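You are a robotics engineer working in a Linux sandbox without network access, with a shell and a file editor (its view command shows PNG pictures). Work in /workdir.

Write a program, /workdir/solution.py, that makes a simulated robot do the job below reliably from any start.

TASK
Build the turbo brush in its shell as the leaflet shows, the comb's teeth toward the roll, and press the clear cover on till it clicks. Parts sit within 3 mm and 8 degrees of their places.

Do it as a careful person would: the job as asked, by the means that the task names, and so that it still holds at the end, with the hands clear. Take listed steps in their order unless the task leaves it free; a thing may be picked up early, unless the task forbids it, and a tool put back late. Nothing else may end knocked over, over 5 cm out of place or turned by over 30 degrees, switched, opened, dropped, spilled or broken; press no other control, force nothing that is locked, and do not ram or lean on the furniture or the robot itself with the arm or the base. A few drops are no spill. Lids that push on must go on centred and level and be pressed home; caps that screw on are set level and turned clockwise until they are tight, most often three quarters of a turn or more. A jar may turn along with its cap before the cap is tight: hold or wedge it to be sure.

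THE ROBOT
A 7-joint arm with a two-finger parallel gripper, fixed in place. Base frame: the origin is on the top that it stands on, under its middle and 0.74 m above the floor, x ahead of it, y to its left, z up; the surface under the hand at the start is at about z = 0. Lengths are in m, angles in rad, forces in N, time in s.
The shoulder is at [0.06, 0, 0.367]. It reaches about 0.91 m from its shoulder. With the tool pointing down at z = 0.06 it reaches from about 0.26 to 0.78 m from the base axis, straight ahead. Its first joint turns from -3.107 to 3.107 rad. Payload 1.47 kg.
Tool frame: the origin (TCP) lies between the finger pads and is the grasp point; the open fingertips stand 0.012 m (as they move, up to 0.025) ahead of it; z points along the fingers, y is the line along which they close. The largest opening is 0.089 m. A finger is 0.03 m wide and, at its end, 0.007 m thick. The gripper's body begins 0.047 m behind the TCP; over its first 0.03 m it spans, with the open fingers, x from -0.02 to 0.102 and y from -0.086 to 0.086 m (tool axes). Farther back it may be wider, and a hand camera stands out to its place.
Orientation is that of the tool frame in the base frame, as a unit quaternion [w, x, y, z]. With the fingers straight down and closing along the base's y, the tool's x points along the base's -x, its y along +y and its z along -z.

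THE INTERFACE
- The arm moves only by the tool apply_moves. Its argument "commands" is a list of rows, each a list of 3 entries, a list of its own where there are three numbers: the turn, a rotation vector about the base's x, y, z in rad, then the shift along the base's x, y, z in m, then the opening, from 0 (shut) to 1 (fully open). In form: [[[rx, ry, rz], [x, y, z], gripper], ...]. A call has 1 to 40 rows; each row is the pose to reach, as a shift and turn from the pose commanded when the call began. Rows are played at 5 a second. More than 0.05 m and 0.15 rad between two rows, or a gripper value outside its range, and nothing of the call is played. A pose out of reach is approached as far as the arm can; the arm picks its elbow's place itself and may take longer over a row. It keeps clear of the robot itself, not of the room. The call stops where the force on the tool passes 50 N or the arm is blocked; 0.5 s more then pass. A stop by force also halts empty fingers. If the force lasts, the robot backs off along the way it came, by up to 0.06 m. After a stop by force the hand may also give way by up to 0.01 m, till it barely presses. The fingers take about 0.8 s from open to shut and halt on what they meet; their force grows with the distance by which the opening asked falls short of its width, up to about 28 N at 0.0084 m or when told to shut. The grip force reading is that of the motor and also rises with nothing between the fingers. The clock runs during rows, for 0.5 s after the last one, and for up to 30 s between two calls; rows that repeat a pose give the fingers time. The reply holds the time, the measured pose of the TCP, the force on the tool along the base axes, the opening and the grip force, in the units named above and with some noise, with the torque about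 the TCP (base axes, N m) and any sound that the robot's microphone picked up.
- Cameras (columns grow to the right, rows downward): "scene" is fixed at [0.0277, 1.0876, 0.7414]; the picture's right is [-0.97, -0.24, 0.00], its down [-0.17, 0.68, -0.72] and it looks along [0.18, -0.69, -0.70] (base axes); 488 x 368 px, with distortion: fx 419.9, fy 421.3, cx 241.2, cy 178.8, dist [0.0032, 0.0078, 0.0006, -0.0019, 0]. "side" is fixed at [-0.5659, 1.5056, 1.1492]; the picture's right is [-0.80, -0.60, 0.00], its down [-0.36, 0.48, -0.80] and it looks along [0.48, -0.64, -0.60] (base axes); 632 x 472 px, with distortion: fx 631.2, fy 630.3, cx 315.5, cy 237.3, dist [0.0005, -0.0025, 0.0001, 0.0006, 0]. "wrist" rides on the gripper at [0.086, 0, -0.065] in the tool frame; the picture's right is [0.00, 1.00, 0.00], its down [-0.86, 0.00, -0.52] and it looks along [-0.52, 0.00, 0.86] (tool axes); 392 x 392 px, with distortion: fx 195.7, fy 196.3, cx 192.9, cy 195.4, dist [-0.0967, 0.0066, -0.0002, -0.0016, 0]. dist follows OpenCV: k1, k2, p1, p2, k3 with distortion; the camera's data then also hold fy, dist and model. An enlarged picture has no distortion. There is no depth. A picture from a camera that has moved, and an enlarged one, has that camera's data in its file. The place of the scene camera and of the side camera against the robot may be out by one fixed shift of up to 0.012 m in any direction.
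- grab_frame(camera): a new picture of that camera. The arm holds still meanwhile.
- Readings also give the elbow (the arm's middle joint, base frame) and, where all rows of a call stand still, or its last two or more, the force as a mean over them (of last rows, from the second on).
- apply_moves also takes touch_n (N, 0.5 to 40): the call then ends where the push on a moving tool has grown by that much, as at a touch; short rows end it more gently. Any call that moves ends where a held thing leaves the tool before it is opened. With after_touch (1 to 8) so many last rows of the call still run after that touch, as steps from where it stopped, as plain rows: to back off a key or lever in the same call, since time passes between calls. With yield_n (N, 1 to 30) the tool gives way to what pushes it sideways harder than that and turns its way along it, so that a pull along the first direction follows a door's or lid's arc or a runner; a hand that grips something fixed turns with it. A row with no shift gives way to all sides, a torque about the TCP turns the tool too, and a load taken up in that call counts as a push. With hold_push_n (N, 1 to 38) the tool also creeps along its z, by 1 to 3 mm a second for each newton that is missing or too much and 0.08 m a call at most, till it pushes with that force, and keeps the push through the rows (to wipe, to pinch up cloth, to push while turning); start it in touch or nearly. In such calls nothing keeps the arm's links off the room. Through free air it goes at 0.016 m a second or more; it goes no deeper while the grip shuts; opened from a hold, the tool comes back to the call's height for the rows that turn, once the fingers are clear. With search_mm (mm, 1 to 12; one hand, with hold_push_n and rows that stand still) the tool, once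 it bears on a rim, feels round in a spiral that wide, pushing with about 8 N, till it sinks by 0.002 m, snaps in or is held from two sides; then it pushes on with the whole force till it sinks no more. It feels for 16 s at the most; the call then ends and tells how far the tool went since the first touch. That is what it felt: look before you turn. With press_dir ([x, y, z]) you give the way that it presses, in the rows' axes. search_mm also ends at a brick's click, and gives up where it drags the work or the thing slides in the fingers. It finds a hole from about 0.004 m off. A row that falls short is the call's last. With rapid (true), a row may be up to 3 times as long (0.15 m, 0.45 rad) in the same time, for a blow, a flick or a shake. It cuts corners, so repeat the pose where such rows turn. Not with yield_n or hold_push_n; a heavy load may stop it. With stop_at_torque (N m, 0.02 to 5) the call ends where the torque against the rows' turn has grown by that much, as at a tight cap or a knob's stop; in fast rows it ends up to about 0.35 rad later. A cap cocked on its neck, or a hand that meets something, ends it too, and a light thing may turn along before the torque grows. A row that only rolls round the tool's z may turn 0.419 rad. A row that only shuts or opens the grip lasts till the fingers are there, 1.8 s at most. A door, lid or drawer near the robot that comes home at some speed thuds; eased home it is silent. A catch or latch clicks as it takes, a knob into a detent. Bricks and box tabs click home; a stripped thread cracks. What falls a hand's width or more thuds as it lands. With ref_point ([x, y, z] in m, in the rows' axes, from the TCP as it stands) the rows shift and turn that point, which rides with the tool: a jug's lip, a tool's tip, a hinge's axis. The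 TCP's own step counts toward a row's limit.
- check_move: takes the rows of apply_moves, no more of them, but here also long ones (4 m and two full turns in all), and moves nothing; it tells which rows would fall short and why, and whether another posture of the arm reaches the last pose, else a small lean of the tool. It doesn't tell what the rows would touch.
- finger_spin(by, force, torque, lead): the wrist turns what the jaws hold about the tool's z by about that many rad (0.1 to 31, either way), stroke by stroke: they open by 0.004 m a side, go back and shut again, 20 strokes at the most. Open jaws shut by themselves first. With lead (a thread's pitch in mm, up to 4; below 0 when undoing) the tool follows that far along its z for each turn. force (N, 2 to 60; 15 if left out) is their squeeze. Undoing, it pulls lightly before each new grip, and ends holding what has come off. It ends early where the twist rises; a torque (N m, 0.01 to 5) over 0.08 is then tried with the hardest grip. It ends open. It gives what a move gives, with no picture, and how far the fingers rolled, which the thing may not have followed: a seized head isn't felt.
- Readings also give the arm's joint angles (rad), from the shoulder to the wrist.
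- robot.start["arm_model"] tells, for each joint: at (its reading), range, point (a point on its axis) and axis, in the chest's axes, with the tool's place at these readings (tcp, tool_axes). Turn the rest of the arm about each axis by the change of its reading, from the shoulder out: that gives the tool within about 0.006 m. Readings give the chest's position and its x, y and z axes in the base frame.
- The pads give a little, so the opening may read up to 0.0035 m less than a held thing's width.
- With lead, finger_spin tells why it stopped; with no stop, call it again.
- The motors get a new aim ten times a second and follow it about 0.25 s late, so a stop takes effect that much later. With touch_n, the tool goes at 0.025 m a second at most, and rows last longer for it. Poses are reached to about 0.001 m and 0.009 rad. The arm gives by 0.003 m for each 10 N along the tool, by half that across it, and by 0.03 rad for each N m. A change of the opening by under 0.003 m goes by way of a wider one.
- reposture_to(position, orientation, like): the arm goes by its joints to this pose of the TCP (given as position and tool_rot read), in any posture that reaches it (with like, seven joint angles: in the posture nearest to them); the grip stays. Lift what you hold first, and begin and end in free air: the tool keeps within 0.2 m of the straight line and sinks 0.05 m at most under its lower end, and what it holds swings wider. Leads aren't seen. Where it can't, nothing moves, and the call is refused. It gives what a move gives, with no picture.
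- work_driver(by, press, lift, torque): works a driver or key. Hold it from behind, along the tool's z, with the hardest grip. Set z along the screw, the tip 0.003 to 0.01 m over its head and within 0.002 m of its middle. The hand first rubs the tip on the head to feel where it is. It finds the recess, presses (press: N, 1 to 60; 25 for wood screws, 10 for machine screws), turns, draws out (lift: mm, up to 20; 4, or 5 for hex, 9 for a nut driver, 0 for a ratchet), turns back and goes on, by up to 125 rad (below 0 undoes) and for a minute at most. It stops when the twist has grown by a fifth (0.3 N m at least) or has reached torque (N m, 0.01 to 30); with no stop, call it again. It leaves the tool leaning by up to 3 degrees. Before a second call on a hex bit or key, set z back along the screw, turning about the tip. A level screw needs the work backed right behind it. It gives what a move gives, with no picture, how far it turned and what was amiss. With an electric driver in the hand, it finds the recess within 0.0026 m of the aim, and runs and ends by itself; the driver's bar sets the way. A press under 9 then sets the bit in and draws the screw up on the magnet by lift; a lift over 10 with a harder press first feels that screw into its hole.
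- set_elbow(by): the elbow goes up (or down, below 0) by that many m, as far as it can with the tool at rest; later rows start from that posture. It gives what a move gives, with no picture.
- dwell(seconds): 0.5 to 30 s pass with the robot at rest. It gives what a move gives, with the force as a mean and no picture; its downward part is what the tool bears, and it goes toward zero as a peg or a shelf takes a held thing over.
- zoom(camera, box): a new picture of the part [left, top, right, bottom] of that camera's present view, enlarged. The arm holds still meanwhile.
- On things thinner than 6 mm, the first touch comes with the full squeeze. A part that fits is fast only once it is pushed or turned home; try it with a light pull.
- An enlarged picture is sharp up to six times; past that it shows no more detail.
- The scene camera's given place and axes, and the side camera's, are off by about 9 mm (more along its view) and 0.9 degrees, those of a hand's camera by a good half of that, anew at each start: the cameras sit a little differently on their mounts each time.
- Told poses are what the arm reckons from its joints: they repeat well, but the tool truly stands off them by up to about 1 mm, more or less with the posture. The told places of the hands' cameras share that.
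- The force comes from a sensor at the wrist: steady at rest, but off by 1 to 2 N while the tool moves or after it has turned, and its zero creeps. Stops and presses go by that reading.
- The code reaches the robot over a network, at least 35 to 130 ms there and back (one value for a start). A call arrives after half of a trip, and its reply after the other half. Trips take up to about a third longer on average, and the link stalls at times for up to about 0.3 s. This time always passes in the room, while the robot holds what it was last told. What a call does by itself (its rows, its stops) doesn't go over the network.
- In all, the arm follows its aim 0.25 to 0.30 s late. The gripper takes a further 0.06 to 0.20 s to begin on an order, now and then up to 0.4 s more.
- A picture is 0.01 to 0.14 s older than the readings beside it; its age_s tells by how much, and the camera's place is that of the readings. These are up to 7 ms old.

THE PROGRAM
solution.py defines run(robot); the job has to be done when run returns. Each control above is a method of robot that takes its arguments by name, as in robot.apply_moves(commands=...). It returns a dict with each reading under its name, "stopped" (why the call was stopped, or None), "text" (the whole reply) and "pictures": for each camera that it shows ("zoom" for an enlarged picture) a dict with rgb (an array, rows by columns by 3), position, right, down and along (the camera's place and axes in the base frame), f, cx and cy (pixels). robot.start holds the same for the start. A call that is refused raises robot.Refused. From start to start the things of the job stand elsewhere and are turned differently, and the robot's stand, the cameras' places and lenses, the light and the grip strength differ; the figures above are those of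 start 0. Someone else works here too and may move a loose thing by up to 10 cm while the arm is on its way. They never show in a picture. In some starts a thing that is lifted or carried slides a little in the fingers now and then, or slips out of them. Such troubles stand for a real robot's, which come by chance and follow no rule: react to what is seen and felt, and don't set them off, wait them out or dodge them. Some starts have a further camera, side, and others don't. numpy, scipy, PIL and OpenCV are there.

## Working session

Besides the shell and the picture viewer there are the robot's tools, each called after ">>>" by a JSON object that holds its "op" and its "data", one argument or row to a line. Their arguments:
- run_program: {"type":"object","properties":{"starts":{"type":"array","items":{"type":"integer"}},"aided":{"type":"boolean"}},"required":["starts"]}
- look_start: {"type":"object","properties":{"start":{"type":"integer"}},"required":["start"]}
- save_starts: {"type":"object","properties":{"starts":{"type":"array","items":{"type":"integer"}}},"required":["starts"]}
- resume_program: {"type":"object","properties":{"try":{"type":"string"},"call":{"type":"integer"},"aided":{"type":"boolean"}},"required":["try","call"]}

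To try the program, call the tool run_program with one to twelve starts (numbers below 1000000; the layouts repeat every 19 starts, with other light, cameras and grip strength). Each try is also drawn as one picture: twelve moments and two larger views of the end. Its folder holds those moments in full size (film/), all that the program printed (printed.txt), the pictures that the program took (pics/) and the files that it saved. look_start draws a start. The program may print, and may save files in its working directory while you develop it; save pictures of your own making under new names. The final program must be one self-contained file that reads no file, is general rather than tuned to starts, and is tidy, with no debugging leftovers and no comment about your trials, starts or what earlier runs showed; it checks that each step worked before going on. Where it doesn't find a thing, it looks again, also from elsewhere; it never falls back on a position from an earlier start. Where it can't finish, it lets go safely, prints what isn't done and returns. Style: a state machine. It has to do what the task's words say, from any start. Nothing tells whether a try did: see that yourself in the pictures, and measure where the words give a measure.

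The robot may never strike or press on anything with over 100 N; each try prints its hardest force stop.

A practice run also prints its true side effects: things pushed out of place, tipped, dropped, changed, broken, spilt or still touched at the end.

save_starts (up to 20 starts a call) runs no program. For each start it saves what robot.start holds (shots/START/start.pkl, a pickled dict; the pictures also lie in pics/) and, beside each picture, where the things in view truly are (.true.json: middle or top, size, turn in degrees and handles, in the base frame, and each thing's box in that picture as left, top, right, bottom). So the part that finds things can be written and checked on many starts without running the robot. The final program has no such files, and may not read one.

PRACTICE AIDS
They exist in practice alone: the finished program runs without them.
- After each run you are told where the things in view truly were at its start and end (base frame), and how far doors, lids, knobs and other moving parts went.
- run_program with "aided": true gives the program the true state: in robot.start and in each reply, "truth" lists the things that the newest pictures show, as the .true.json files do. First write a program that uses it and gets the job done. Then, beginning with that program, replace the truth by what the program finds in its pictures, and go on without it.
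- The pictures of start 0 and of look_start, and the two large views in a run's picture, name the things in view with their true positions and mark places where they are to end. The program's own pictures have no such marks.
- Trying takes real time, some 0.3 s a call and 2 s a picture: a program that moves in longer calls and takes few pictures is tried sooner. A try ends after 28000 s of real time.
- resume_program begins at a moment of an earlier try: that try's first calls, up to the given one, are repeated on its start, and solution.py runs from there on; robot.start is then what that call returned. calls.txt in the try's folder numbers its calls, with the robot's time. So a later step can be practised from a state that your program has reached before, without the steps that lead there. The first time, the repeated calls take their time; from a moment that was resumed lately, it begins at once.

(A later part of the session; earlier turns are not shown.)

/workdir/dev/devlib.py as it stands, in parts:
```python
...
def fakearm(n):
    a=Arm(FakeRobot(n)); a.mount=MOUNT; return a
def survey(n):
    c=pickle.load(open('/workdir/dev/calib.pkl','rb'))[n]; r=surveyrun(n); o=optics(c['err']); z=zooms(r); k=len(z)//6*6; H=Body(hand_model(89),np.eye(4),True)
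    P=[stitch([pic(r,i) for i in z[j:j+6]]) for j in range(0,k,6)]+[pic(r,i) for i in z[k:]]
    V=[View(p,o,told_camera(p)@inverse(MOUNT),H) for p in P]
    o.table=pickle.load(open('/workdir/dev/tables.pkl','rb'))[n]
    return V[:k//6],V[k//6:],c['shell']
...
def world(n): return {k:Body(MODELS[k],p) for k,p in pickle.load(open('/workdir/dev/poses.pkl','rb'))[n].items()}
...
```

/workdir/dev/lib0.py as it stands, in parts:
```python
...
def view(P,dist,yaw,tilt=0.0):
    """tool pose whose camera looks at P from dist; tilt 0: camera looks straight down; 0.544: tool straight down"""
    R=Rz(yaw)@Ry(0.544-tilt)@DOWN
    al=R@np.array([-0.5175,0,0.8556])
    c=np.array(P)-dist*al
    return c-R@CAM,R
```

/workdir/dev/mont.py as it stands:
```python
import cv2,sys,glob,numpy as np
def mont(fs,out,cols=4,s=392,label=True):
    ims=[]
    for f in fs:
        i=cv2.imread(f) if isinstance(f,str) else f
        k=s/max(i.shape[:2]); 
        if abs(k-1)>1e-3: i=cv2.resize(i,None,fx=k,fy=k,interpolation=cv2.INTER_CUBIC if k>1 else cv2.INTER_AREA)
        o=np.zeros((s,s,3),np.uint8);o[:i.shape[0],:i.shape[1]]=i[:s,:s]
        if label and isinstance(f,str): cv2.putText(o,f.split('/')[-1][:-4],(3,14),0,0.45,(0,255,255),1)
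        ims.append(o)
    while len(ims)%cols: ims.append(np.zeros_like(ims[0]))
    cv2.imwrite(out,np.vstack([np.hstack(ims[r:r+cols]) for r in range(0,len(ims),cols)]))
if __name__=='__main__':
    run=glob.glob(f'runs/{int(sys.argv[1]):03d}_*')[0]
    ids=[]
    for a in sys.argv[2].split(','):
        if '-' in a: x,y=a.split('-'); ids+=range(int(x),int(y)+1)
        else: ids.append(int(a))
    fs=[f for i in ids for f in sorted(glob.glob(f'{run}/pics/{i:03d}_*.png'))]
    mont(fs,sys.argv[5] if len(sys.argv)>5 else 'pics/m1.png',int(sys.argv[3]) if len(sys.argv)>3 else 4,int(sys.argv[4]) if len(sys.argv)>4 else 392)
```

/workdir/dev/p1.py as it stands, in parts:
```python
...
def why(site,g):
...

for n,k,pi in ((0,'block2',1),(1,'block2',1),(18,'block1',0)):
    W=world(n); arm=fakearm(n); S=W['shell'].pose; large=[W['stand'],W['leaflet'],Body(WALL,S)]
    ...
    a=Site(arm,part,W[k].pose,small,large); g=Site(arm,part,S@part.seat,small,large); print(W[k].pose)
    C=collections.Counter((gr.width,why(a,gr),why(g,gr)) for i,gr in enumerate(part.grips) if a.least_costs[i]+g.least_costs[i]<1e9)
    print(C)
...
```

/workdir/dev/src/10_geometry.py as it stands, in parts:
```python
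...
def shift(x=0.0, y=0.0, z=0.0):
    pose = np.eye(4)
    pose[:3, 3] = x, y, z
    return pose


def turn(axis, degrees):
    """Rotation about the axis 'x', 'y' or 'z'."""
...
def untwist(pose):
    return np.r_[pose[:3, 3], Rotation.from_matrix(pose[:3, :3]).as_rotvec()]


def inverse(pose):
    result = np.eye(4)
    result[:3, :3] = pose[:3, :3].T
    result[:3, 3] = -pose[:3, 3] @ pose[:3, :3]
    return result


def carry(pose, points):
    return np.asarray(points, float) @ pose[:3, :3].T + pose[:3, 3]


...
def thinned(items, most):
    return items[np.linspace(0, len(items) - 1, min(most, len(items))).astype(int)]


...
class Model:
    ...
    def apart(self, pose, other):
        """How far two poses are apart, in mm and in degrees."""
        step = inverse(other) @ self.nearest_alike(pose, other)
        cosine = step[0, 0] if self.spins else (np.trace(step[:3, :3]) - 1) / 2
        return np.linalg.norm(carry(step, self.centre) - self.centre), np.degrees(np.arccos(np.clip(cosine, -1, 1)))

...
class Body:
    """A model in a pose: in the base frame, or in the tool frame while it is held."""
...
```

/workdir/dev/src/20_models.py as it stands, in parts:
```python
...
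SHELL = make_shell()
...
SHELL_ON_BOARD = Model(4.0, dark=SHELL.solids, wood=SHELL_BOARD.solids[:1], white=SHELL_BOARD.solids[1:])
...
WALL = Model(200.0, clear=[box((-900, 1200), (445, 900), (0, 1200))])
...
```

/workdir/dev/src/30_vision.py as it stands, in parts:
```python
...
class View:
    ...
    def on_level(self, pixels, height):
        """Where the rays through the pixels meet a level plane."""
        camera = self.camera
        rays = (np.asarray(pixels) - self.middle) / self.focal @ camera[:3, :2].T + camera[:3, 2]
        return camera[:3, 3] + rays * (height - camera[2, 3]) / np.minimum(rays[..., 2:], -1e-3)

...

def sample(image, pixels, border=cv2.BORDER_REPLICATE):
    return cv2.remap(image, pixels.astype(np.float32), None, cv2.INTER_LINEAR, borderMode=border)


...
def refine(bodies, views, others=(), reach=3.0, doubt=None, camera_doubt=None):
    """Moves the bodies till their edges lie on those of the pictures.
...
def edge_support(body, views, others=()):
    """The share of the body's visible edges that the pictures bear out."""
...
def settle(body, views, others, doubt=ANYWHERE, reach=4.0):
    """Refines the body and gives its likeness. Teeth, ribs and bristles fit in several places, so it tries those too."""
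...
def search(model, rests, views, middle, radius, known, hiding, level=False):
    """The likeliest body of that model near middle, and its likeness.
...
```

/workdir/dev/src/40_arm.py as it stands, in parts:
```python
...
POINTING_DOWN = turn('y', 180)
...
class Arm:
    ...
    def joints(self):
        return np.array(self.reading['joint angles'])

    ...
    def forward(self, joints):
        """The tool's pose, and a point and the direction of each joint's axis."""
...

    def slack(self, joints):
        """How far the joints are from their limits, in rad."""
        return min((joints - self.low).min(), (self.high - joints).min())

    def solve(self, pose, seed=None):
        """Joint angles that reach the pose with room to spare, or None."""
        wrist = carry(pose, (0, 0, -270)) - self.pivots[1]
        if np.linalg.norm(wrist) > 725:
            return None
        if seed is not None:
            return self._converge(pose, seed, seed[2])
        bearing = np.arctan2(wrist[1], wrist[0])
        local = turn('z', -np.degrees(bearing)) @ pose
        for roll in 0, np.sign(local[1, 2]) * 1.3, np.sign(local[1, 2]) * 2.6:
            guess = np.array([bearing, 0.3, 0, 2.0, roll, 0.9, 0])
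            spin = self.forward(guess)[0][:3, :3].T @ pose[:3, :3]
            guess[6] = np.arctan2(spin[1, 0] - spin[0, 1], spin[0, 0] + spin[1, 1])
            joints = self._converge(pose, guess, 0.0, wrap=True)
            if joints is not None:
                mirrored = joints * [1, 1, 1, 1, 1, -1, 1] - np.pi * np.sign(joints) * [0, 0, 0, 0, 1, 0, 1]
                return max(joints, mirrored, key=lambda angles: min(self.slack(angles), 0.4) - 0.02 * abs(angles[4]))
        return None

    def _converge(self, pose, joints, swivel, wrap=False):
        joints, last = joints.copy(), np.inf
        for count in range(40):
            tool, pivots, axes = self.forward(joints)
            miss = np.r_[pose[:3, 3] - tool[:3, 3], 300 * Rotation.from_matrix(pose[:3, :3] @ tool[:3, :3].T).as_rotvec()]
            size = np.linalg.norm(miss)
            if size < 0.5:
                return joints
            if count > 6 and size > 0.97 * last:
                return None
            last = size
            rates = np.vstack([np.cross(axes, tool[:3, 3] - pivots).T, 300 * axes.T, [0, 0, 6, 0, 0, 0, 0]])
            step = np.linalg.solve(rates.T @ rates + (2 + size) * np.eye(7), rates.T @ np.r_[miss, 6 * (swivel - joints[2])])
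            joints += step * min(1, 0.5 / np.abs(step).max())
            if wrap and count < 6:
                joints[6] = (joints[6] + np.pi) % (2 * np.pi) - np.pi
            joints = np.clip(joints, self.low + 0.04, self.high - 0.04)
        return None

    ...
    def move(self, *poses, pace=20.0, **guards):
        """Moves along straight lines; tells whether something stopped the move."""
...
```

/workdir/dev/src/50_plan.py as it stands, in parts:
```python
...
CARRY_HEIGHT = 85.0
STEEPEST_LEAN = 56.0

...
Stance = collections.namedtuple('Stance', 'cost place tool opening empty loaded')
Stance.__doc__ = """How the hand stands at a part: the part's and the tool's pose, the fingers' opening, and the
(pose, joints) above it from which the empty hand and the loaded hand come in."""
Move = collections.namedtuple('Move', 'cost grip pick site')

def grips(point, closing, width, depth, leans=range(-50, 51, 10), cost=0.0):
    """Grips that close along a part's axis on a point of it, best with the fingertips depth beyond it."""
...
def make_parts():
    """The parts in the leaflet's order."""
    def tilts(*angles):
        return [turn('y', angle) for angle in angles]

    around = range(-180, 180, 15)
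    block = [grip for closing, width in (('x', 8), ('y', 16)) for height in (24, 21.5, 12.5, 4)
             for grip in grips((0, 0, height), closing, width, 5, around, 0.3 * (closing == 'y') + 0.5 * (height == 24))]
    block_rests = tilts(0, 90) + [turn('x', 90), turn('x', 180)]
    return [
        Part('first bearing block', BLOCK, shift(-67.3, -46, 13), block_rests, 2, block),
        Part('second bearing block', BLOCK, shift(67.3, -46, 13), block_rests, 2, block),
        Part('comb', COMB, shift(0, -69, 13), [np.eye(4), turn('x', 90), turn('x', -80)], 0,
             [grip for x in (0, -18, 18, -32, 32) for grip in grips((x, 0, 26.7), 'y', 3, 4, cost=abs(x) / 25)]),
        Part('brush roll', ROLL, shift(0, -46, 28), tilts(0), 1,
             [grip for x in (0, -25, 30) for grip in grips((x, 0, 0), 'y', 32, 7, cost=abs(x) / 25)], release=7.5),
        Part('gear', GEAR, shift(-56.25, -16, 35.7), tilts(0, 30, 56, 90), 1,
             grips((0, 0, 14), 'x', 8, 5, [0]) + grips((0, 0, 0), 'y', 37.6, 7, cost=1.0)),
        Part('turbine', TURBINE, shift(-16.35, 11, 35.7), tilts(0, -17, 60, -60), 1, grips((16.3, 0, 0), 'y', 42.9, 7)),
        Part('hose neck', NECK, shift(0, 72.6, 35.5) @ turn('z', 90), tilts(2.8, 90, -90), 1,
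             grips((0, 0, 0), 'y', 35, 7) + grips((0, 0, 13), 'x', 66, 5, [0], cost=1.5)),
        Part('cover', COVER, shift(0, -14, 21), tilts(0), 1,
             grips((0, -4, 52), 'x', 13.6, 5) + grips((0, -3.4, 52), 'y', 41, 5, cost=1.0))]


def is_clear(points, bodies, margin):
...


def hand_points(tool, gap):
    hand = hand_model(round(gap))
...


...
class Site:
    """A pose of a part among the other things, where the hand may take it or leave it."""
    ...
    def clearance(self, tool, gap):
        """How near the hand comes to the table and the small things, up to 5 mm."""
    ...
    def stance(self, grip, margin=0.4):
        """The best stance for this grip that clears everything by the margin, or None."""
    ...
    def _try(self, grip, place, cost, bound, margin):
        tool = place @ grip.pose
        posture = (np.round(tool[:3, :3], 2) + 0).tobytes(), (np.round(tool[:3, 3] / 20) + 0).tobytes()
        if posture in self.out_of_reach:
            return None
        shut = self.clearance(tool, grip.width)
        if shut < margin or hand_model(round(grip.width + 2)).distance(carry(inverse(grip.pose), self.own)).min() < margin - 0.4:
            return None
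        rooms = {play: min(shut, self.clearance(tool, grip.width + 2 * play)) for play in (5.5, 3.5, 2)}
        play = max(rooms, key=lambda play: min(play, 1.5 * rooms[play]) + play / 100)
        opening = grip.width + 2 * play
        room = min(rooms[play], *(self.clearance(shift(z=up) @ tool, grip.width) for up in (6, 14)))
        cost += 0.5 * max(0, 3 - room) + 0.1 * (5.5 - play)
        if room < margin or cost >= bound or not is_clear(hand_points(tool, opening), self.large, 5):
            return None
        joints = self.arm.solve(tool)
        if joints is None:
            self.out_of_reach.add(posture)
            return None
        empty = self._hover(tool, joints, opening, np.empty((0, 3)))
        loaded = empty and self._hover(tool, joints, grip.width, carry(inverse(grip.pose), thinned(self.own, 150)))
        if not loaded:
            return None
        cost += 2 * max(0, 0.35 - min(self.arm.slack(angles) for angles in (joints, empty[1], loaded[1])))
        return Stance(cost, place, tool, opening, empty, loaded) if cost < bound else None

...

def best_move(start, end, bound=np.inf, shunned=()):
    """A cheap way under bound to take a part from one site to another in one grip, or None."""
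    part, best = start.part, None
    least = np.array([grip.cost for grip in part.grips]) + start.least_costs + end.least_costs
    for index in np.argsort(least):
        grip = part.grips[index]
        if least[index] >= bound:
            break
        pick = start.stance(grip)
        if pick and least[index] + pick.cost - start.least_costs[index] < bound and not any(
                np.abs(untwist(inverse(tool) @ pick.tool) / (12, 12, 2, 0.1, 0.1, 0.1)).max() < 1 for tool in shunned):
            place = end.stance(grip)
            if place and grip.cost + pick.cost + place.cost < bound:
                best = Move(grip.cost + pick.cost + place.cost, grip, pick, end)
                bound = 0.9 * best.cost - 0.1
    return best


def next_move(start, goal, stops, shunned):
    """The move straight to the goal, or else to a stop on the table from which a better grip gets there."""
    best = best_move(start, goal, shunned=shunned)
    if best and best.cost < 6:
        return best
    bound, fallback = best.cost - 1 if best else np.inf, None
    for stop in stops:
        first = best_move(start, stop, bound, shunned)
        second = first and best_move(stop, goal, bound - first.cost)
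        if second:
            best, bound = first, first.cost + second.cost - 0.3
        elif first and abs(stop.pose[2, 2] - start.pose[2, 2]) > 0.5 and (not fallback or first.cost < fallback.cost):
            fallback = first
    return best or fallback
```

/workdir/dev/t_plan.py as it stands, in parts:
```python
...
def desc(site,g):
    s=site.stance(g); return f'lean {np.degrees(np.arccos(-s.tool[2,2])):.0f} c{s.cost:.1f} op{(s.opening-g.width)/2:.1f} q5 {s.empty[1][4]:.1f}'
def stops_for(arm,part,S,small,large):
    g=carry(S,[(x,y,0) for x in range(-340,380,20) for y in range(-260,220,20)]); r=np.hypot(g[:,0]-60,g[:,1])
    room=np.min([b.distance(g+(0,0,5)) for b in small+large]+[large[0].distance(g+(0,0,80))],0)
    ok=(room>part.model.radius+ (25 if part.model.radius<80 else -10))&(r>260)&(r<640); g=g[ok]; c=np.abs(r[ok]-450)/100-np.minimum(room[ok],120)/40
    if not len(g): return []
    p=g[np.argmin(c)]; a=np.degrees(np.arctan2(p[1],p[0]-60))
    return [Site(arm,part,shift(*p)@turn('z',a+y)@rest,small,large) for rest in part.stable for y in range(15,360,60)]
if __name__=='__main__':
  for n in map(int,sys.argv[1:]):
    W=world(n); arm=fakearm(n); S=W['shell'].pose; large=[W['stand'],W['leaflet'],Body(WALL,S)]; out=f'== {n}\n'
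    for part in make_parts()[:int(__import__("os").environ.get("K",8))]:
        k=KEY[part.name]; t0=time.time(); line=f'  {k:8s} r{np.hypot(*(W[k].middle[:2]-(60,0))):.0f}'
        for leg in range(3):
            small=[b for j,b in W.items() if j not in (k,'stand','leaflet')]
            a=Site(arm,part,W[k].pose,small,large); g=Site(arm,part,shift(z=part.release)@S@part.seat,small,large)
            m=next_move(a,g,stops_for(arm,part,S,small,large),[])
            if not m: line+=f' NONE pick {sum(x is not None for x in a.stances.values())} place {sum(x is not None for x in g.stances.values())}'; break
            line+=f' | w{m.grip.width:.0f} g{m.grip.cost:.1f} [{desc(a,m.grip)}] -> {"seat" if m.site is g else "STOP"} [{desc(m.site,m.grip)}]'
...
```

```bash
cd /workdir/dev; export OMP_NUM_THREADS=1 OPENBLAS_NUM_THREADS=1; python - <<'E'
s=open('src/40_arm.py').read()
s=s.replace("""            if joints is not None:
                mirrored = joints * [1, 1, 1, 1, 1, -1, 1] - np.pi * np.sign(joints) * [0, 0, 0, 0, 1, 0, 1]
                return max(joints, mirrored, key=lambda angles: min(self.slack(angles), 0.4) - 0.02 * abs(angles[4]))
        return None
""","""            if joints is not None:
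                mirrored = joints * [1, 1, 1, 1, 1, -1, 1] - np.pi * np.sign(joints) * [0, 0, 0, 0, 1, 0, 1]
                other = self._converge(pose, mirrored, 0.0) if abs(joints[6]) > 2.75 and abs(joints[4]) > 0.8 else None
                return other if other is not None and self.slack(other) > self.slack(joints) else joints
        return None
""")
open('src/40_arm.py','w').write(s)
s=open('p1.py').read()
s=s[:s.index('    C=collections')]+'''    st=stops_for(arm,part,S,small,large); print(len(st))
    for i,gr in enumerate(part.grips):
        if a.least_costs[i]+g.least_costs[i]<1e9 and a.stance(gr):
            print(untwist(gr.pose)[:3],[why(x,gr) for x in st[:6:2]],round(st[0].clearance(st[0].pose@gr.pose,gr.width),1))
'''
s=s.replace(",(18,'block1',0)","")
open('p1.py','w').write(s)
E
timeout 500 python p1.py | head -70
```

```text
[[ -0.     1.    -0.09 273.7 ]
 [ -0.    -0.09  -1.   179.62]
 [ -1.    -0.     0.     4.23]
 [  0.     0.     0.     1.  ]]
12
[-25.52   0.    30.43] [('tight', 'tight'), ('tight', 'tight'), ('tight', 'tight')] -8.4
[25.52  0.   30.43] [('tight', 'tight'), ('tight', 'tight'), ('tight', 'tight')] -8.4
[-25.52   0.    27.93] [('tight', 'tight'), ('tight', 'tight'), ('tight', 'tight')] -10.9
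[25.52  0.   27.93] [('tight', 'tight'), ('tight', 'tight'), ('tight', 'tight')] -10.9
[-25.52   0.    18.93] [('tight', 'tight'), ('tight', 'tight'), ('tight', 'tight')] -19.9
[25.52  0.   18.93] [('tight', 'tight'), ('tight', 'tight'), ('tight', 'tight')] -19.9
[-25.52   0.    10.43] [('tight', 'tight'), ('tight', 'tight'), ('tight', 'tight')] -28.4
[25.52  0.   10.43] [('tight', 'tight'), ('tight', 'tight'), ('tight', 'tight')] -28.4
[[ -0.     0.76  -0.65 513.57]
 [ -0.02  -0.65  -0.76  35.  ]
 [ -1.     0.01   0.02   3.89]
 [  0.     0.     0.     1.  ]]
12
[-25.52   0.    30.43] [('tight', 'tight'), ('tight', 'tight'), ('tight', 'tight')] -8.3
[25.52  0.   30.43] [('tight', 'tight'), ('tight', 'tight'), ('tight', 'tight')] -8.3
[-25.52   0.    27.93] [('tight', 'tight'), ('tight', 'tight'), ('tight', 'tight')] -10.8
[25.52  0.   27.93] [('tight', 'tight'), ('tight', 'tight'), ('tight', 'tight')] -10.8
[-25.52   0.    18.93] [('tight', 'tight'), ('tight', 'tight'), ('tight', 'tight')] -19.8
[25.52  0.   18.93] [('tight', 'tight'), ('tight', 'tight'), ('tight', 'tight')] -19.8
[-25.52   0.    10.43] [('tight', 'tight'), ('tight', 'tight'), ('tight', 'tight')] -28.3
[25.52  0.   10.43] [('tight', 'tight'), ('tight', 'tight'), ('tight', 'tight')] -28.3
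```

```bash
cd /workdir/dev; export OMP_NUM_THREADS=1 OPENBLAS_NUM_THREADS=1; python - <<'E'
s=open('src/50_plan.py').read()
s=s.replace("""    block = [grip for closing, width in (('x', 8), ('y', 16)) for height in (24, 21.5, 12.5, 4)
             for grip in grips((0, 0, height), closing, width, 5, around, 0.3 * (closing == 'y') + 0.5 * (height == 24))]""","""    block = [grip for closing, width, cost in (('x', 8, 0.0), ('y', 16, 0.3)) for height in (21.5, 17, 10, 4)
             for grip in grips((0, 0, height), closing, width, 5, around, cost)]""")
s=s.replace("STEEPEST_LEAN = 56.0","STEEPEST_LEAN = 64.0")
s=s.replace("block_rests, 2, block","block_rests, 3, block")
s=s[:s.index("def next_move")]+'''def next_move(start, goal, stops, shunned):
    """The move straight to the goal, or else to a stop on the table from which a better grip gets there.

    If two moves won't do, it is a move that leaves the part in the open and as upright as can be."""
    best = best_move(start, goal, shunned=shunned)
    if best and best.cost < 7:
        return best
    bound, firsts = best.cost - 1 if best else np.inf, []
    for stop in stops:
        first = best_move(start, stop, bound, shunned)
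        second = first and best_move(stop, goal, bound - first.cost)
        if second:
            best, bound = first, 0.8 * (first.cost + second.cost)
        firsts += [first] * bool(first)
    return best or min(firsts, key=lambda move: move.cost - 10 * move.site.pose[2, 2], default=None)
'''
open('src/50_plan.py','w').write(s)
E
sed -i 's/for y in range(15,360,60)/for y in range(45,360,90)/; s/for leg in range(3)/for leg in range(4)/' t_plan.py; (K=2 timeout 570 python t_plan.py 0 12  > /tmp/a.txt 2>&1 & K=2 timeout 570 python t_plan.py 1 18 > /tmp/b.txt 2>&1; wait); cat /tmp/a.txt /tmp/b.txt | sed 's/lean /L/g; s/op5.5 //g'
```

```text
== 0
  block1   r354 | w8 g0.0 [L0 c0.0 q5 -0.0] -> seat [L0 c0.3 q5 0.0] 0.4s
  block2   r270 | w16 g1.7 [L60 c3.5 q5 -2.4] -> STOP [L30 c0.6 q5 -0.3] | w8 g0.0 [L0 c0.0 q5 0.0] -> seat [L0 c0.3 q5 0.0] 3.3s
== 12
  block1   r153 | w8 g0.7 [L31 c0.6 q5 0.1] -> STOP [L30 c0.6 q5 0.3] | w8 g0.7 [L15 c0.1 q5 -0.7] -> seat [L15 c1.3 q5 -0.3] 35.9s
  block2   r474 | w8 g0.0 [L0 c0.0 q5 0.0] -> seat [L0 c0.3 q5 -0.0] 0.2s
== 1
  block1   r253 | w8 g0.0 [L1 c1.3 op2.0 q5 -0.1] -> seat [L0 c0.3 q5 0.0] 8.6s
  block2   r446 | w16 g1.1 [L1 c0.9 q5 -0.0] -> STOP [L0 c0.7 q5 -0.0] | w16 g1.1 [L0 c0.7 q5 -0.0] -> STOP [L0 c0.7 q5 -0.0] | w16 g1.1 [L0 c0.7 q5 -0.0] -> STOP [L0 c0.7 q5 -0.0] | w16 g1.1 [L0 c0.7 q5 -0.0] -> STOP [L0 c0.7 q5 -0.0] 12.7s
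== 18
  block1   r619 | w8 g0.0 [L2 c0.2 q5 0.1] -> STOP [L0 c0.0 q5 -0.0] | w8 g0.0 [L0 c0.0 q5 -0.0] -> STOP [L0 c0.0 q5 -0.0] | w8 g0.0 [L0 c0.0 q5 -0.0] -> STOP [L0 c0.0 q5 -0.0] | w8 g0.0 [L0 c0.0 q5 -0.0] -> STOP [L0 c0.0 q5 -0.0] 32.3s
  block2   r585 | w8 g0.0 [L1 c0.0 q5 0.0] -> seat [L0 c0.3 q5 -0.0] 0.2s
```

```bash
cd /workdir/dev; export OMP_NUM_THREADS=1 OPENBLAS_NUM_THREADS=1; python - <<'E'
s=open('p1.py').read()
s=s[:s.index('for n,k,pi')]+'''
if __name__=='__main__':
  for n,k,pi,idx in ((1,'block2',1,(4,5,6,7)),(18,'block1',0,(8,9,10,11))):
    W=world(n); arm=fakearm(n); S=W['shell'].pose; large=[W['stand'],W['leaflet'],Body(WALL,S)]
    part=make_parts()[pi]; small=[b for j,b in W.items() if j not in (k,'stand','leaflet')]
    st=stops_for(arm,part,S,small,large); g=st[0]
    for a in [Site(arm,part,W[k].pose,small,large)]+[st[i] for i in idx]:
        C=collections.Counter((round(a.least_costs[i],1),why(a,gr),why(g,gr) if why(a,gr)==('ok',) else 0) for i,gr in enumerate(part.grips) if a.least_costs[i]+g.least_costs[i]<1e9)
        print(n,a.pose[:3,3],{k:v for k,v in C.items() if k[1]!=('tight',)})
'''
open('p1.py','w').write(s)
E
timeout 500 python p1.py | sed 's/np.float64//g' | head -70
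```

```text
1 [513.57  35.     3.89] {((0.5), ('ok',), ('tight', 'tight')): 12, ((1.2), ('ok',), ('tight', 'tight')): 8, ((2.2), ('ik',), 0): 8}
1 [376.77 322.8    4.13] {((0.6), ('ok',), ('tight', 'tight')): 16, ((1.3), ('ok',), ('tight', 'tight')): 8, ((2.2), ('empty',), 0): 8}
1 [376.77 322.8    4.13] {((0.6), ('ok',), ('tight', 'tight')): 16, ((1.3), ('ok',), ('tight', 'tight')): 8, ((2.2), ('ik',), 0): 8}
1 [376.77 322.8    4.13] {((0.6), ('ok',), ('tight', 'tight')): 16, ((1.3), ('ok',), ('tight', 'tight')): 8, ((2.2), ('ik',), 0): 8}
1 [376.77 322.8    4.13] {((0.6), ('ok',), ('tight', 'tight')): 16, ((1.3), ('ok',), ('tight', 'tight')): 8, ((2.2), ('empty',), 0): 8}
18 [686.69  66.27   8.43] {((0.5), ('ok',), ('tight', 'tight')): 50, ((1.2), ('ok',), ('tight', 'tight')): 26}
18 [ 485.11 -152.23    8.2 ] {((0.6), ('ok',), ('tight', 'tight')): 126, ((0.6), ('ok',), ('empty', 'ik')): 1, ((1.3), ('ok',), ('tight', 'tight')): 56, ((2.2), ('empty',), 0): 64, ((0.6), ('ok',), ('ik', 'empty')): 1}
18 [ 485.11 -152.23    8.2 ] {((0.6), ('ok',), ('tight', 'tight')): 126, ((0.6), ('ok',), ('empty', 'ik')): 1, ((1.3), ('ok',), ('tight', 'tight')): 56, ((2.2), ('empty',), 0): 64, ((0.6), ('ok',), ('ik', 'empty')): 1}
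18 [ 485.11 -152.23    8.2 ] {((0.6), ('ok',), ('tight', 'tight')): 126, ((0.6), ('ok',), ('empty', 'ik')): 1, ((1.3), ('ok',), ('tight', 'tight')): 56, ((2.2), ('ik',), 0): 64, ((0.6), ('ok',), ('ik', 'empty')): 1}
18 [ 485.11 -152.23    8.2 ] {((0.6), ('ok',), ('tight', 'tight')): 126, ((0.6), ('ok',), ('empty', 'ik')): 1, ((1.3), ('ok',), ('tight', 'tight')): 56, ((2.2), ('ik',), 0): 64, ((0.6), ('ok',), ('ik', 'empty')): 1}
```

```bash
cd /workdir/dev; export OMP_NUM_THREADS=1 OPENBLAS_NUM_THREADS=1; cat > p2.py <<'E'
from devlib import *
arm=fakearm(0); rng=np.random.default_rng(0)
for lean in (60,-30,40,-40):
  print('lean',lean,'(+ camera on top); columns: direction the tool points, 0=outward, step 30')
  for r in (330,420,510,600,690):
    line=''
    for az in range(0,360,30):
        p=shift(r,0,25)@turn('z',az)@turn('y',-lean)@turn('z',180)@POINTING_DOWN
        j=arm.solve(p); c='.'
        if j is not None: c='Y'
        else:
            for sw in (0,0.6,-0.6):
              for t in range(12):
                g=np.array([rng.uniform(-1,1),rng.uniform(0,1),sw,rng.uniform(1,2.8),rng.uniform(-3,3),rng.uniform(-1.2,2.5),rng.uniform(-3,3)])
                if arm._converge(p,g,sw,True) is not None: c='m' if sw==0 else 's'; break
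              if c!='.': break
        line+=c
    print('  ',r,line, 'camera z',carry(p,(86,0,-65))[2].round())
E
timeout 570 python p2.py
```

```text
lean 60 (+ camera on top); columns: direction the tool points, 0=outward, step 30
   330 mYYssmssmmYY camera z 132.0
   420 sYmYYYsYYYsY camera z 132.0
   510 YmYYYYsYYYYm camera z 132.0
   600 YYYYY...YYYY camera z 132.0
   690 YYYY.....YYY camera z 132.0
lean -30 (+ camera on top); columns: direction the tool points, 0=outward, step 30
   330 YYYYYYsYYYYY camera z 38.0
   420 YYYYYYsYYYYY camera z 38.0
   510 YYYYYYsYYYYY camera z 38.0
   600 YYYYYYYYYYYY camera z 38.0
   690 ..YYYYYYYYY. camera z 38.0
lean 40 (+ camera on top); columns: direction the tool points, 0=outward, step 30
   330 sYmmYmsmYmmY camera z 130.0
   420 YmYYYYsYYYYm camera z 130.0
   510 YYYYYYsYYYYY camera z 130.0
   600 YYYYYY.YYYYY camera z 130.0
   690 YYYY.....YYY camera z 130.0
lean -40 (+ camera on top); columns: direction the tool points, 0=outward, step 30
   330 YYYYYYsYYYYY camera z 20.0
   420 YYYYYYsYYYYY camera z 20.0
   510 YYYYYYsYYYYY camera z 20.0
   600 mYYYYYsYYYYY camera z 20.0
   690 ...YYYYYYY.. camera z 20.0
```

```bash
cd /workdir/dev; export OMP_NUM_THREADS=1 OPENBLAS_NUM_THREADS=1; cat > p2.py <<'E'
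from devlib import *
arm=fakearm(0); rng=np.random.default_rng(0)
for lean,r,az in ((60,330,0),(60,330,150),(60,420,60),(60,510,30),(60,420,30),(60,420,90),(60,510,0),(60,510,60),(40,330,60),(40,330,90),(40,420,30),(-40,600,0)):
        p=shift(r,0,25)@turn('z',az)@turn('y',-lean)@turn('z',180)@POINTING_DOWN; S=[]
        for t in range(40):
            g=np.array([rng.uniform(-1,1),rng.uniform(0,1),0,rng.uniform(1,2.8),rng.uniform(-3,3),rng.uniform(-1.2,2.5),rng.uniform(-3,3)])
            j=arm._converge(p,g,0,True)
            if j is not None and not any(np.abs(j-s).max()<0.2 for s in S): S.append(j)
        print(lean,r,az,arm.solve(p),'|',*S)
E
timeout 570 python p2.py
```

```text
60 330 0 None | [ 1.42  1.85 -0.27  2.79  0.79 -1.59  1.5 ] [ 0.22  0.82 -0.06  3.   -3.01  1.72 -3.  ] [ 2.17  1.96 -0.11  2.89  0.8  -1.12  2.04] [-1.38  1.84  0.27  2.79 -0.78 -1.62 -1.46] [-0.52  0.85  0.13  2.99  2.82  1.66  2.8 ]
60 330 150 None | [-0.24  1.4   0.01  1.33 -2.9  -1.44  0.12]
60 420 60 None | [-1.64  1.21  0.88  2.54  0.5   0.19 -2.53] [-0.75  1.16 -0.    2.16 -1.7  -1.02 -0.21]
60 510 30 None | [-0.44  1.17 -0.    2.32 -0.85 -1.27 -0.29]
60 420 30 [-0.56  1.23 -0.02  2.54 -0.91 -1.41 -0.55] | [-0.43  0.67 -0.01  2.66  2.26  1.17  2.98] [-0.62  1.23  0.01  2.54 -0.92 -1.38 -0.58] [-1.75  1.36  0.86  2.47  2.42  0.23  1.97]
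60 420 90 [-0.59  1.29 -0.    1.62 -2.25 -1.19  0.21] | [-0.59  1.29 -0.    1.62 -2.25 -1.19  0.21] [-0.47  0.8  -0.    2.15  1.01  1.15 -2.95]
60 510 0 [-0.    1.21  0.    2.42 -0.   -1.54 -0.  ] | [-0.03  1.21  0.02  2.42 -0.01 -1.54 -0.03]
60 510 60 [-0.59  1.22 -0.    1.84 -1.68 -1.06  0.09] | [-0.59  1.22 -0.01  1.84 -1.68 -1.06  0.09] [-0.39  0.78 -0.    2.19  1.6   1.04 -2.95] [ 1.52 -1.54 -2.24  2.29 -0.59  0.24 -1.57]
40 330 60 None | [-0.87  0.85 -0.01  2.65 -1.47 -0.66 -0.58] [-1.55  0.94  0.48  2.76 -1.22 -0.17 -1.03]
40 330 90 None | [-0.65  0.91 -0.02  2.22 -2.24 -0.72  0.01] [-1.45  0.8   0.79  2.69 -0.06  0.33 -2.21]
40 420 30 None | [-0.46  0.89  0.    2.71 -0.67 -1.01 -0.45]
-40 600 0 None | [-0.    1.58  0.01  0.36 -0.01  1.9   0.  ]
```

```bash
cd /workdir/dev; export OMP_NUM_THREADS=1 OPENBLAS_NUM_THREADS=1; python - <<'E'
s=open('src/40_arm.py').read()
a=s.index("        local = turn('z', -np.degrees(bearing)) @ pose\n"); b=s.index("    def _converge")
s=s[:a]+'''        side, found = np.copysign(1, (turn('z', -np.degrees(bearing)) @ pose)[1, 2]), []
        for shoulder, roll, pitch in (0.3, 0, 0.9), (0.3, 1.3, 0.9), (1.0, -1.3, -1.0), (0.3, 2.6, 0.9):
            guess = np.array([bearing, shoulder, 0, 2.0, side * roll, pitch, 0])
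            spin = self.forward(guess)[0][:3, :3].T @ pose[:3, :3]
            guess[6] = np.arctan2(spin[1, 0] - spin[0, 1], spin[0, 0] + spin[1, 1])
            joints = self._converge(pose, guess, 0.0, wrap=True)
            if joints is not None and abs(joints[2]) < 0.5 and joints[1] < 1.7:
                found.append(joints)
                if abs(joints[6]) < 2.8 or abs(joints[4]) < 0.8:
                    break
        return max(found, key=self.slack, default=None)

'''+s[b:]
s=s.replace('''    def slack(self, joints):''','''    def forearm(self, joints):
        """Points along the middle of the forearm."""
        return np.linspace(*self.forward(joints)[1][[3, 5]], 6)

    def slack(self, joints):''')
open('src/40_arm.py','w').write(s)
s=open('src/50_plan.py').read()
s=s.replace('''Stance.__doc__ = """How the hand stands at a part: the part's and the tool's pose, the fingers' opening, and the
(pose, joints) above it from which the empty hand and the loaded hand come in."""
''','''Stance.__doc__ = "How the hand stands at a part: both poses, the opening, and the ways in with an empty and a loaded hand."
Way = collections.namedtuple('Way', 'hover joints near')
Way.__doc__ = "The tool's pose and the joint angles at carrying height, and the pose from which the last stretch begins."
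''')
a=s.index("        if joints is None:\n            self.out"); b=s.index("def best_move")
s=s[:a]+'''        if joints is None or not is_clear(self.arm.forearm(joints), self.large, 45):
            self.out_of_reach.add(posture)
            return None
        empty = self._way(tool @ shift(z=-30), joints, opening, np.empty((0, 3)))
        loaded = empty and self._way(shift(z=25) @ tool, joints, grip.width, carry(inverse(grip.pose), thinned(self.own, 150)))
        if not loaded:
            return None
        cost += 2 * max(0, 0.35 - min(self.arm.slack(angles) for angles in (joints, empty.joints, loaded.joints)))
        return Stance(cost, place, tool, opening, empty, loaded) if cost < bound else None

    def _way(self, near, joints, gap, load):
        """A free way from carrying height to a pose near the part: straight down, or else along the fingers."""
        points = np.vstack([hand_points(np.eye(4), gap), load])
        rise = max(CARRY_HEIGHT - carry(near, points)[:, 2].min(), 15)
        for back in np.array([0, 0, 1.0]), near[:3, 2] / near[2, 2]:
            poses = [shift(*part * rise * back) @ near for part in (0, 0.2, 0.5, 1)]
            if all(is_clear(carry(pose, points), self.large, 5) and self.clearance(pose, gap) > 0.4
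                   and (not len(load) or pose is poses[0] or is_clear(carry(pose, load), self.beside, 1)) for pose in poses):
                there = self.arm.solve(poses[-1], joints)
                if there is not None:
                    return Way(poses[-1], there, near)
        return None


'''+s[b:]
s=s.replace("""        room = min(rooms[play], *(self.clearance(shift(z=up) @ tool, grip.width) for up in (6, 14)))
""","""        room = min(rooms[play], *(self.clearance(shift(z=up) @ tool, grip.width) for up in (6, 14)),
                   self.clearance(tool @ shift(z=-12), opening))
""")
open('src/50_plan.py','w').write(s)
E
sed -i 's/s.empty\[1\]\[4\]/s.empty.joints[4]/' t_plan.py; (K=2 timeout 570 python t_plan.py 0 12  > /tmp/a.txt 2>&1 & K=2 timeout 570 python t_plan.py 1 18 > /tmp/b.txt 2>&1; wait); cat /tmp/a.txt /tmp/b.txt | sed 's/lean /L/g; s/op5.5 //g'
```

```text
== 0
  block1   r354 | w8 g0.0 [L0 c0.0 q5 -0.0] -> seat [L0 c0.3 q5 0.0] 0.3s
  block2   r270 | w16 g1.7 [L60 c3.5 q5 -1.9] -> STOP [L30 c0.6 q5 -0.3] | w8 g0.0 [L0 c0.0 q5 0.0] -> seat [L0 c0.3 q5 0.0] 3.6s
== 12
  block1   r153 | w8 g0.7 [L16 c0.6 q5 0.1] -> STOP [L15 c0.1 q5 -0.7] | w8 g0.7 [L15 c0.1 q5 -0.7] -> seat [L15 c1.3 q5 -0.3] 45.1s
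  block2   r474 | w8 g0.0 [L0 c0.0 q5 0.0] -> seat [L0 c0.3 q5 -0.0] 0.2s
== 1
  block1   r253 | w8 g0.0 [L1 c1.3 op2.0 q5 -0.1] -> seat [L0 c0.3 q5 0.0] 13.6s
  block2   r446 | w16 g2.1 [L59 c3.2 q5 -1.5] -> STOP [L30 c0.6 q5 -0.3] | w8 g0.0 [L0 c0.0 q5 -0.0] -> seat [L0 c0.3 q5 0.0] 3.8s
== 18
  block1   r619 | w8 g0.0 [L2 c0.2 q5 0.1] -> STOP [L0 c0.0 q5 -0.0] | w8 g0.7 [L60 c3.0 q5 0.4] -> STOP [L30 c0.6 q5 0.3] | w8 g0.0 [L0 c0.0 q5 -0.0] -> seat [L0 c0.3 q5 -0.0] 14.6s
  block2   r585 | w8 g0.0 [L1 c0.0 q5 0.0] -> seat [L0 c0.3 q5 -0.0] 0.1s
```

```bash
cd /workdir/dev; export OMP_NUM_THREADS=1 OPENBLAS_NUM_THREADS=1; python - <<'E'
s=open('src/30_vision.py').read()
s=s.replace('''def sample(image, pixels''','''def table_colour(views):
    """The colour of the table, which is the bluest large area in the pictures."""
    colours = np.vstack([cv2.resize(view.image, None, fx=0.1, fy=0.1, interpolation=cv2.INTER_AREA).reshape(-1, 3) for view in views])
    colours = colours[colours.min(1) > 30]
    tints = np.log((colours[:, [0, 2]] + 8) / (colours[:, [1]] + 8))
    chosen = np.argsort(tints[:, 1] - tints[:, 0])[int(0.85 * len(tints)):]
    for _ in range(4):
        chosen = np.linalg.norm(tints - np.median(tints[chosen], axis=0), axis=1) < 0.06
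    return np.exp(np.insert(np.median(tints[chosen], axis=0), 1, 0)) * (np.median(colours[chosen, 1]) + 8) - 8


def sample(image, pixels''')
open('src/30_vision.py','w').write(s)
E
cat > c2.py <<'E'
from devlib import *
for n in map(int,sys.argv[1:]):
    V,C,S=survey(n); o=V[0].optics; T=o.table; E=o.error; W=world(n)
    f=lambda t:np.log((t+8)/(t[1]+8))[[0,2]]
    line=f'{n} table {np.round(f(table_colour(V))-f(T),3)} {np.log(table_colour(V)[1]/T[1]):.2f} one {np.round([np.abs(f(table_colour([v]))-f(T)).max() for v in V],3)}'
    o.error=np.eye(4); t0=time.time()
    for v in V[:2]:
        o.table=table_colour([v]); b,sc=search(SHELL_ON_BOARD,[np.eye(4)],[v],v.on_level(v.size/2,0),450,[W['stand']],[W['stand']],True)
        line+=f' | {sc:.2f} '+(f'{np.round(SHELL.apart(b.pose,S),1)}' if b else 'none')
        if b:
            b2=Body(b.model,b.pose); line+=f' free {settle(b2,[v],[W["stand"]],reach=8):.2f}'
    print(line,f'{time.time()-t0:.0f}s',flush=True)
E
(timeout 570 python c2.py 0 1 2 3 4 5 6 7 8 9 > /tmp/a.txt 2>&1 & timeout 570 python c2.py 10 11 12 13 14 15 16 17 18 > /tmp/b.txt 2>&1; wait); cat /tmp/a.txt /tmp/b.txt
```

```text
0 table [-0. -0.] 0.00 one [0.01 0.   0.   0.  ] | 0.67 [4.1 0.5] free 0.70 | 0.62 [3.4 0.6] free 0.68 4s
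1 table [ 0.01 -0.  ] -0.02 one [0.   0.01 0.   0.01] | 0.52 [6.3 0.5] free 0.65 | 0.63 [6.1 0.3] free 0.65 4s
2 table [ 0. -0.] -0.03 one [0.   0.01 0.01 0.01] | 0.52 [7.4 0.7] free 0.65 | 0.62 [5.  0.5] free 0.62 4s
3 table [ 0. -0.] 0.01 one [0.   0.01 0.   0.  ] | 0.37 [12.5  0.1] free 0.68 | 0.37 [5.  2.4] free 0.64 7s
4 table [ 0. -0.] -0.03 one [0.   0.01 0.   0.01] | 0.59 [0.7 0.3] free 0.66 | 0.53 [2.3 0.5] free 0.66 5s
5 table [-0.01  0.  ] 0.05 one [0.   0.01 0.01 0.01] | 0.57 [2.1 0.2] free 0.69 | 0.49 [5.5 0.9] free 0.66 4s
6 table [-0.  0.] 0.06 one [0. 0. 0. 0.] | 0.65 [5.6 0.2] free 0.72 | 0.67 [5.1 0.1] free 0.68 4s
7 table [0. 0.] -0.04 one [0.   0.01 0.   0.01] | 0.41 [5.7 0.2] free 0.67 | 0.48 [4.1 1.1] free 0.67 5s
8 table [ 0. -0.] -0.05 one [0.   0.01 0.   0.  ] | 0.52 [12.5  0.5] free 0.69 | 0.59 [11.9  0.5] free 0.66 4s
9 table [ 0. -0.] 0.01 one [0. 0. 0. 0.] | 0.49 [4.9 0.6] free 0.72 | 0.48 [7.5 1.3] free 0.69 4s
10 table [ 0. -0.] -0.03 one [0.01 0.   0.   0.  ] | 0.62 [2.2 0.4] free 0.69 | 0.60 [3.2 0.3] free 0.67 4s
11 table [-0. -0.] 0.02 one [0.01 0.   0.01 0.  ] | 0.62 [4.  0.2] free 0.65 | 0.58 [3.7 0.1] free 0.63 4s
12 table [-0.  0.] 0.03 one [0.   0.01 0.  ] | 0.55 [6.  0.1] free 0.66 | 0.53 [3.7 0.3] free 0.69 4s
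13 table [ 0. -0.] 0.02 one [0.   0.   0.01 0.  ] | 0.65 [3.1 0.4] free 0.65 | 0.63 [1.1 0.3] free 0.66 4s
14 table [0. 0.] -0.03 one [0. 0. 0. 0.] | 0.47 [4.5 0.3] free 0.68 | 0.48 [0.8 0.9] free 0.66 6s
15 table [-0.01  0.  ] 0.03 one [0.   0.01 0.  ] | 0.51 [3.6 1.1] free 0.67 | 0.49 [3.4 0.3] free 0.69 7s
16 table [ 0. -0.] -0.03 one [0. 0. 0. 0.] | 0.63 [9.9 0.1] free 0.64 | 0.61 [10.2  0.1] free 0.63 7s
17 table [-0.01  0.01] 0.10 one [0.   0.01 0.01 0.01] | 0.60 [10.3  0.4] free 0.69 | 0.59 [7.3 0.2] free 0.66 4s
18 table [ 0.01 -0.  ] -0.06 one [0.01 0.01 0.01 0.01] | 0.67 [2.2 0.2] free 0.68 | 0.64 [2.6 0.1] free 0.64 4s
```

```bash
cd /workdir/dev; export OMP_NUM_THREADS=1 OPENBLAS_NUM_THREADS=1; cat > c2.py <<'E'
from devlib import *
for n in map(int,sys.argv[1:]):
    V,C,S=survey(n); o=V[0].optics; T=o.table; E=o.error; W=world(n); t0=time.time(); line=f'{n} {len(C)}'
    for k,d in enumerate((shift(8,-9)@turn('z',2),shift(-12,3)@turn('z',-2),shift(2,12))):
        o.error=np.eye(4); b=Body(SHELL_ON_BOARD,S@d)
        for reach in (20,8,3): refine([b],C+[V[k]],[W['stand']],reach,[(8,8,.02,.02,.02,2)],(4,4,10,1,1,1))
        line+=f' | {edge_support(b,C):.2f} {np.round(SHELL.apart(b.pose,S),1)} {np.abs(untwist(inverse(E)@o.error)*[1,1,1,200,200,200]).max():.1f}'
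    print(line,f'{time.time()-t0:.0f}s',flush=True)
E
(timeout 570 python c2.py 0 1 2 3 4 5 6 7 8 9 > /tmp/a.txt 2>&1 & timeout 570 python c2.py 10 11 12 13 14 15 16 17 18 > /tmp/b.txt 2>&1; wait); cat /tmp/a.txt /tmp/b.txt
```

```text
0 4 | 0.73 [0.  0.1] 0.4 | 0.73 [0.  0.1] 0.3 | 0.73 [0.  0.1] 0.2 4s
1 4 | 0.70 [0.1 0.1] 0.3 | 0.70 [0.1 0.1] 0.3 | 0.70 [0.1 0.2] 0.5 5s
2 4 | 0.66 [0.1 0.1] 0.5 | 0.66 [0.1 0.2] 0.5 | 0.66 [0.1 0. ] 0.4 3s
3 4 | 0.69 [0.1 0.3] 1.2 | 0.68 [0.1 0.1] 0.6 | 0.68 [0.1 0.3] 1.0 3s
4 4 | 0.70 [0.1 0.1] 0.6 | 0.70 [0.1 0.1] 0.4 | 0.70 [0.1 0.1] 0.2 3s
5 4 | 0.71 [0.  0.1] 0.2 | 0.71 [0.  0.1] 0.5 | 0.71 [0.1 0.1] 0.3 4s
6 4 | 0.74 [0.  0.1] 0.5 | 0.74 [0. 0.] 0.6 | 0.74 [0.1 0. ] 0.2 3s
7 4 | 0.72 [0.1 0.1] 0.5 | 0.72 [0.1 0.2] 0.7 | 0.72 [0.1 0. ] 0.4 3s
8 4 | 0.72 [0.1 0.2] 0.6 | 0.72 [0.1 0.1] 0.9 | 0.72 [0.1 0.3] 0.8 3s
9 4 | 0.73 [0.1 0.1] 0.3 | 0.73 [0.1 0.1] 0.3 | 0.73 [0.2 0.2] 0.5 3s
10 4 | 0.72 [0.1 0.1] 0.3 | 0.72 [0.1 0.2] 0.6 | 0.72 [0.1 0.2] 0.9 5s
11 4 | 0.66 [0.1 0.1] 0.4 | 0.66 [0.1 0.1] 0.4 | 0.66 [0.1 0.2] 0.6 4s
12 3 | 0.70 [0.5 0.1] 1.2 | 0.70 [0.4 0.2] 1.3 | 0.71 [0.5 0. ] 0.5 3s
13 4 | 0.64 [0.1 0.1] 0.6 | 0.63 [0.3 0.2] 0.8 | 0.63 [0.3 0.2] 0.6 3s
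14 4 | 0.72 [0.3 0.1] 0.3 | 0.72 [0.3 0.2] 0.6 | 0.72 [0.3 0.5] 1.3 3s
15 3 | 0.71 [0.1 0.1] 0.4 | 0.70 [0.1 0.2] 0.6 | 0.71 [0.2 0. ] 0.1 3s
16 4 | 0.68 [0.1 0. ] 0.3 | 0.68 [0.1 0.1] 0.2 | 0.68 [0.1 0. ] 0.1 3s
17 4 | 0.70 [0.3 0.1] 0.3 | 0.71 [0.3 0.1] 1.4 | 0.70 [0.3 0.2] 1.2 3s
18 4 | 0.70 [0.4 0.1] 0.4 | 0.70 [0.3 0.2] 0.8 | 0.70 [0.3 0.1] 0.8 3s
```

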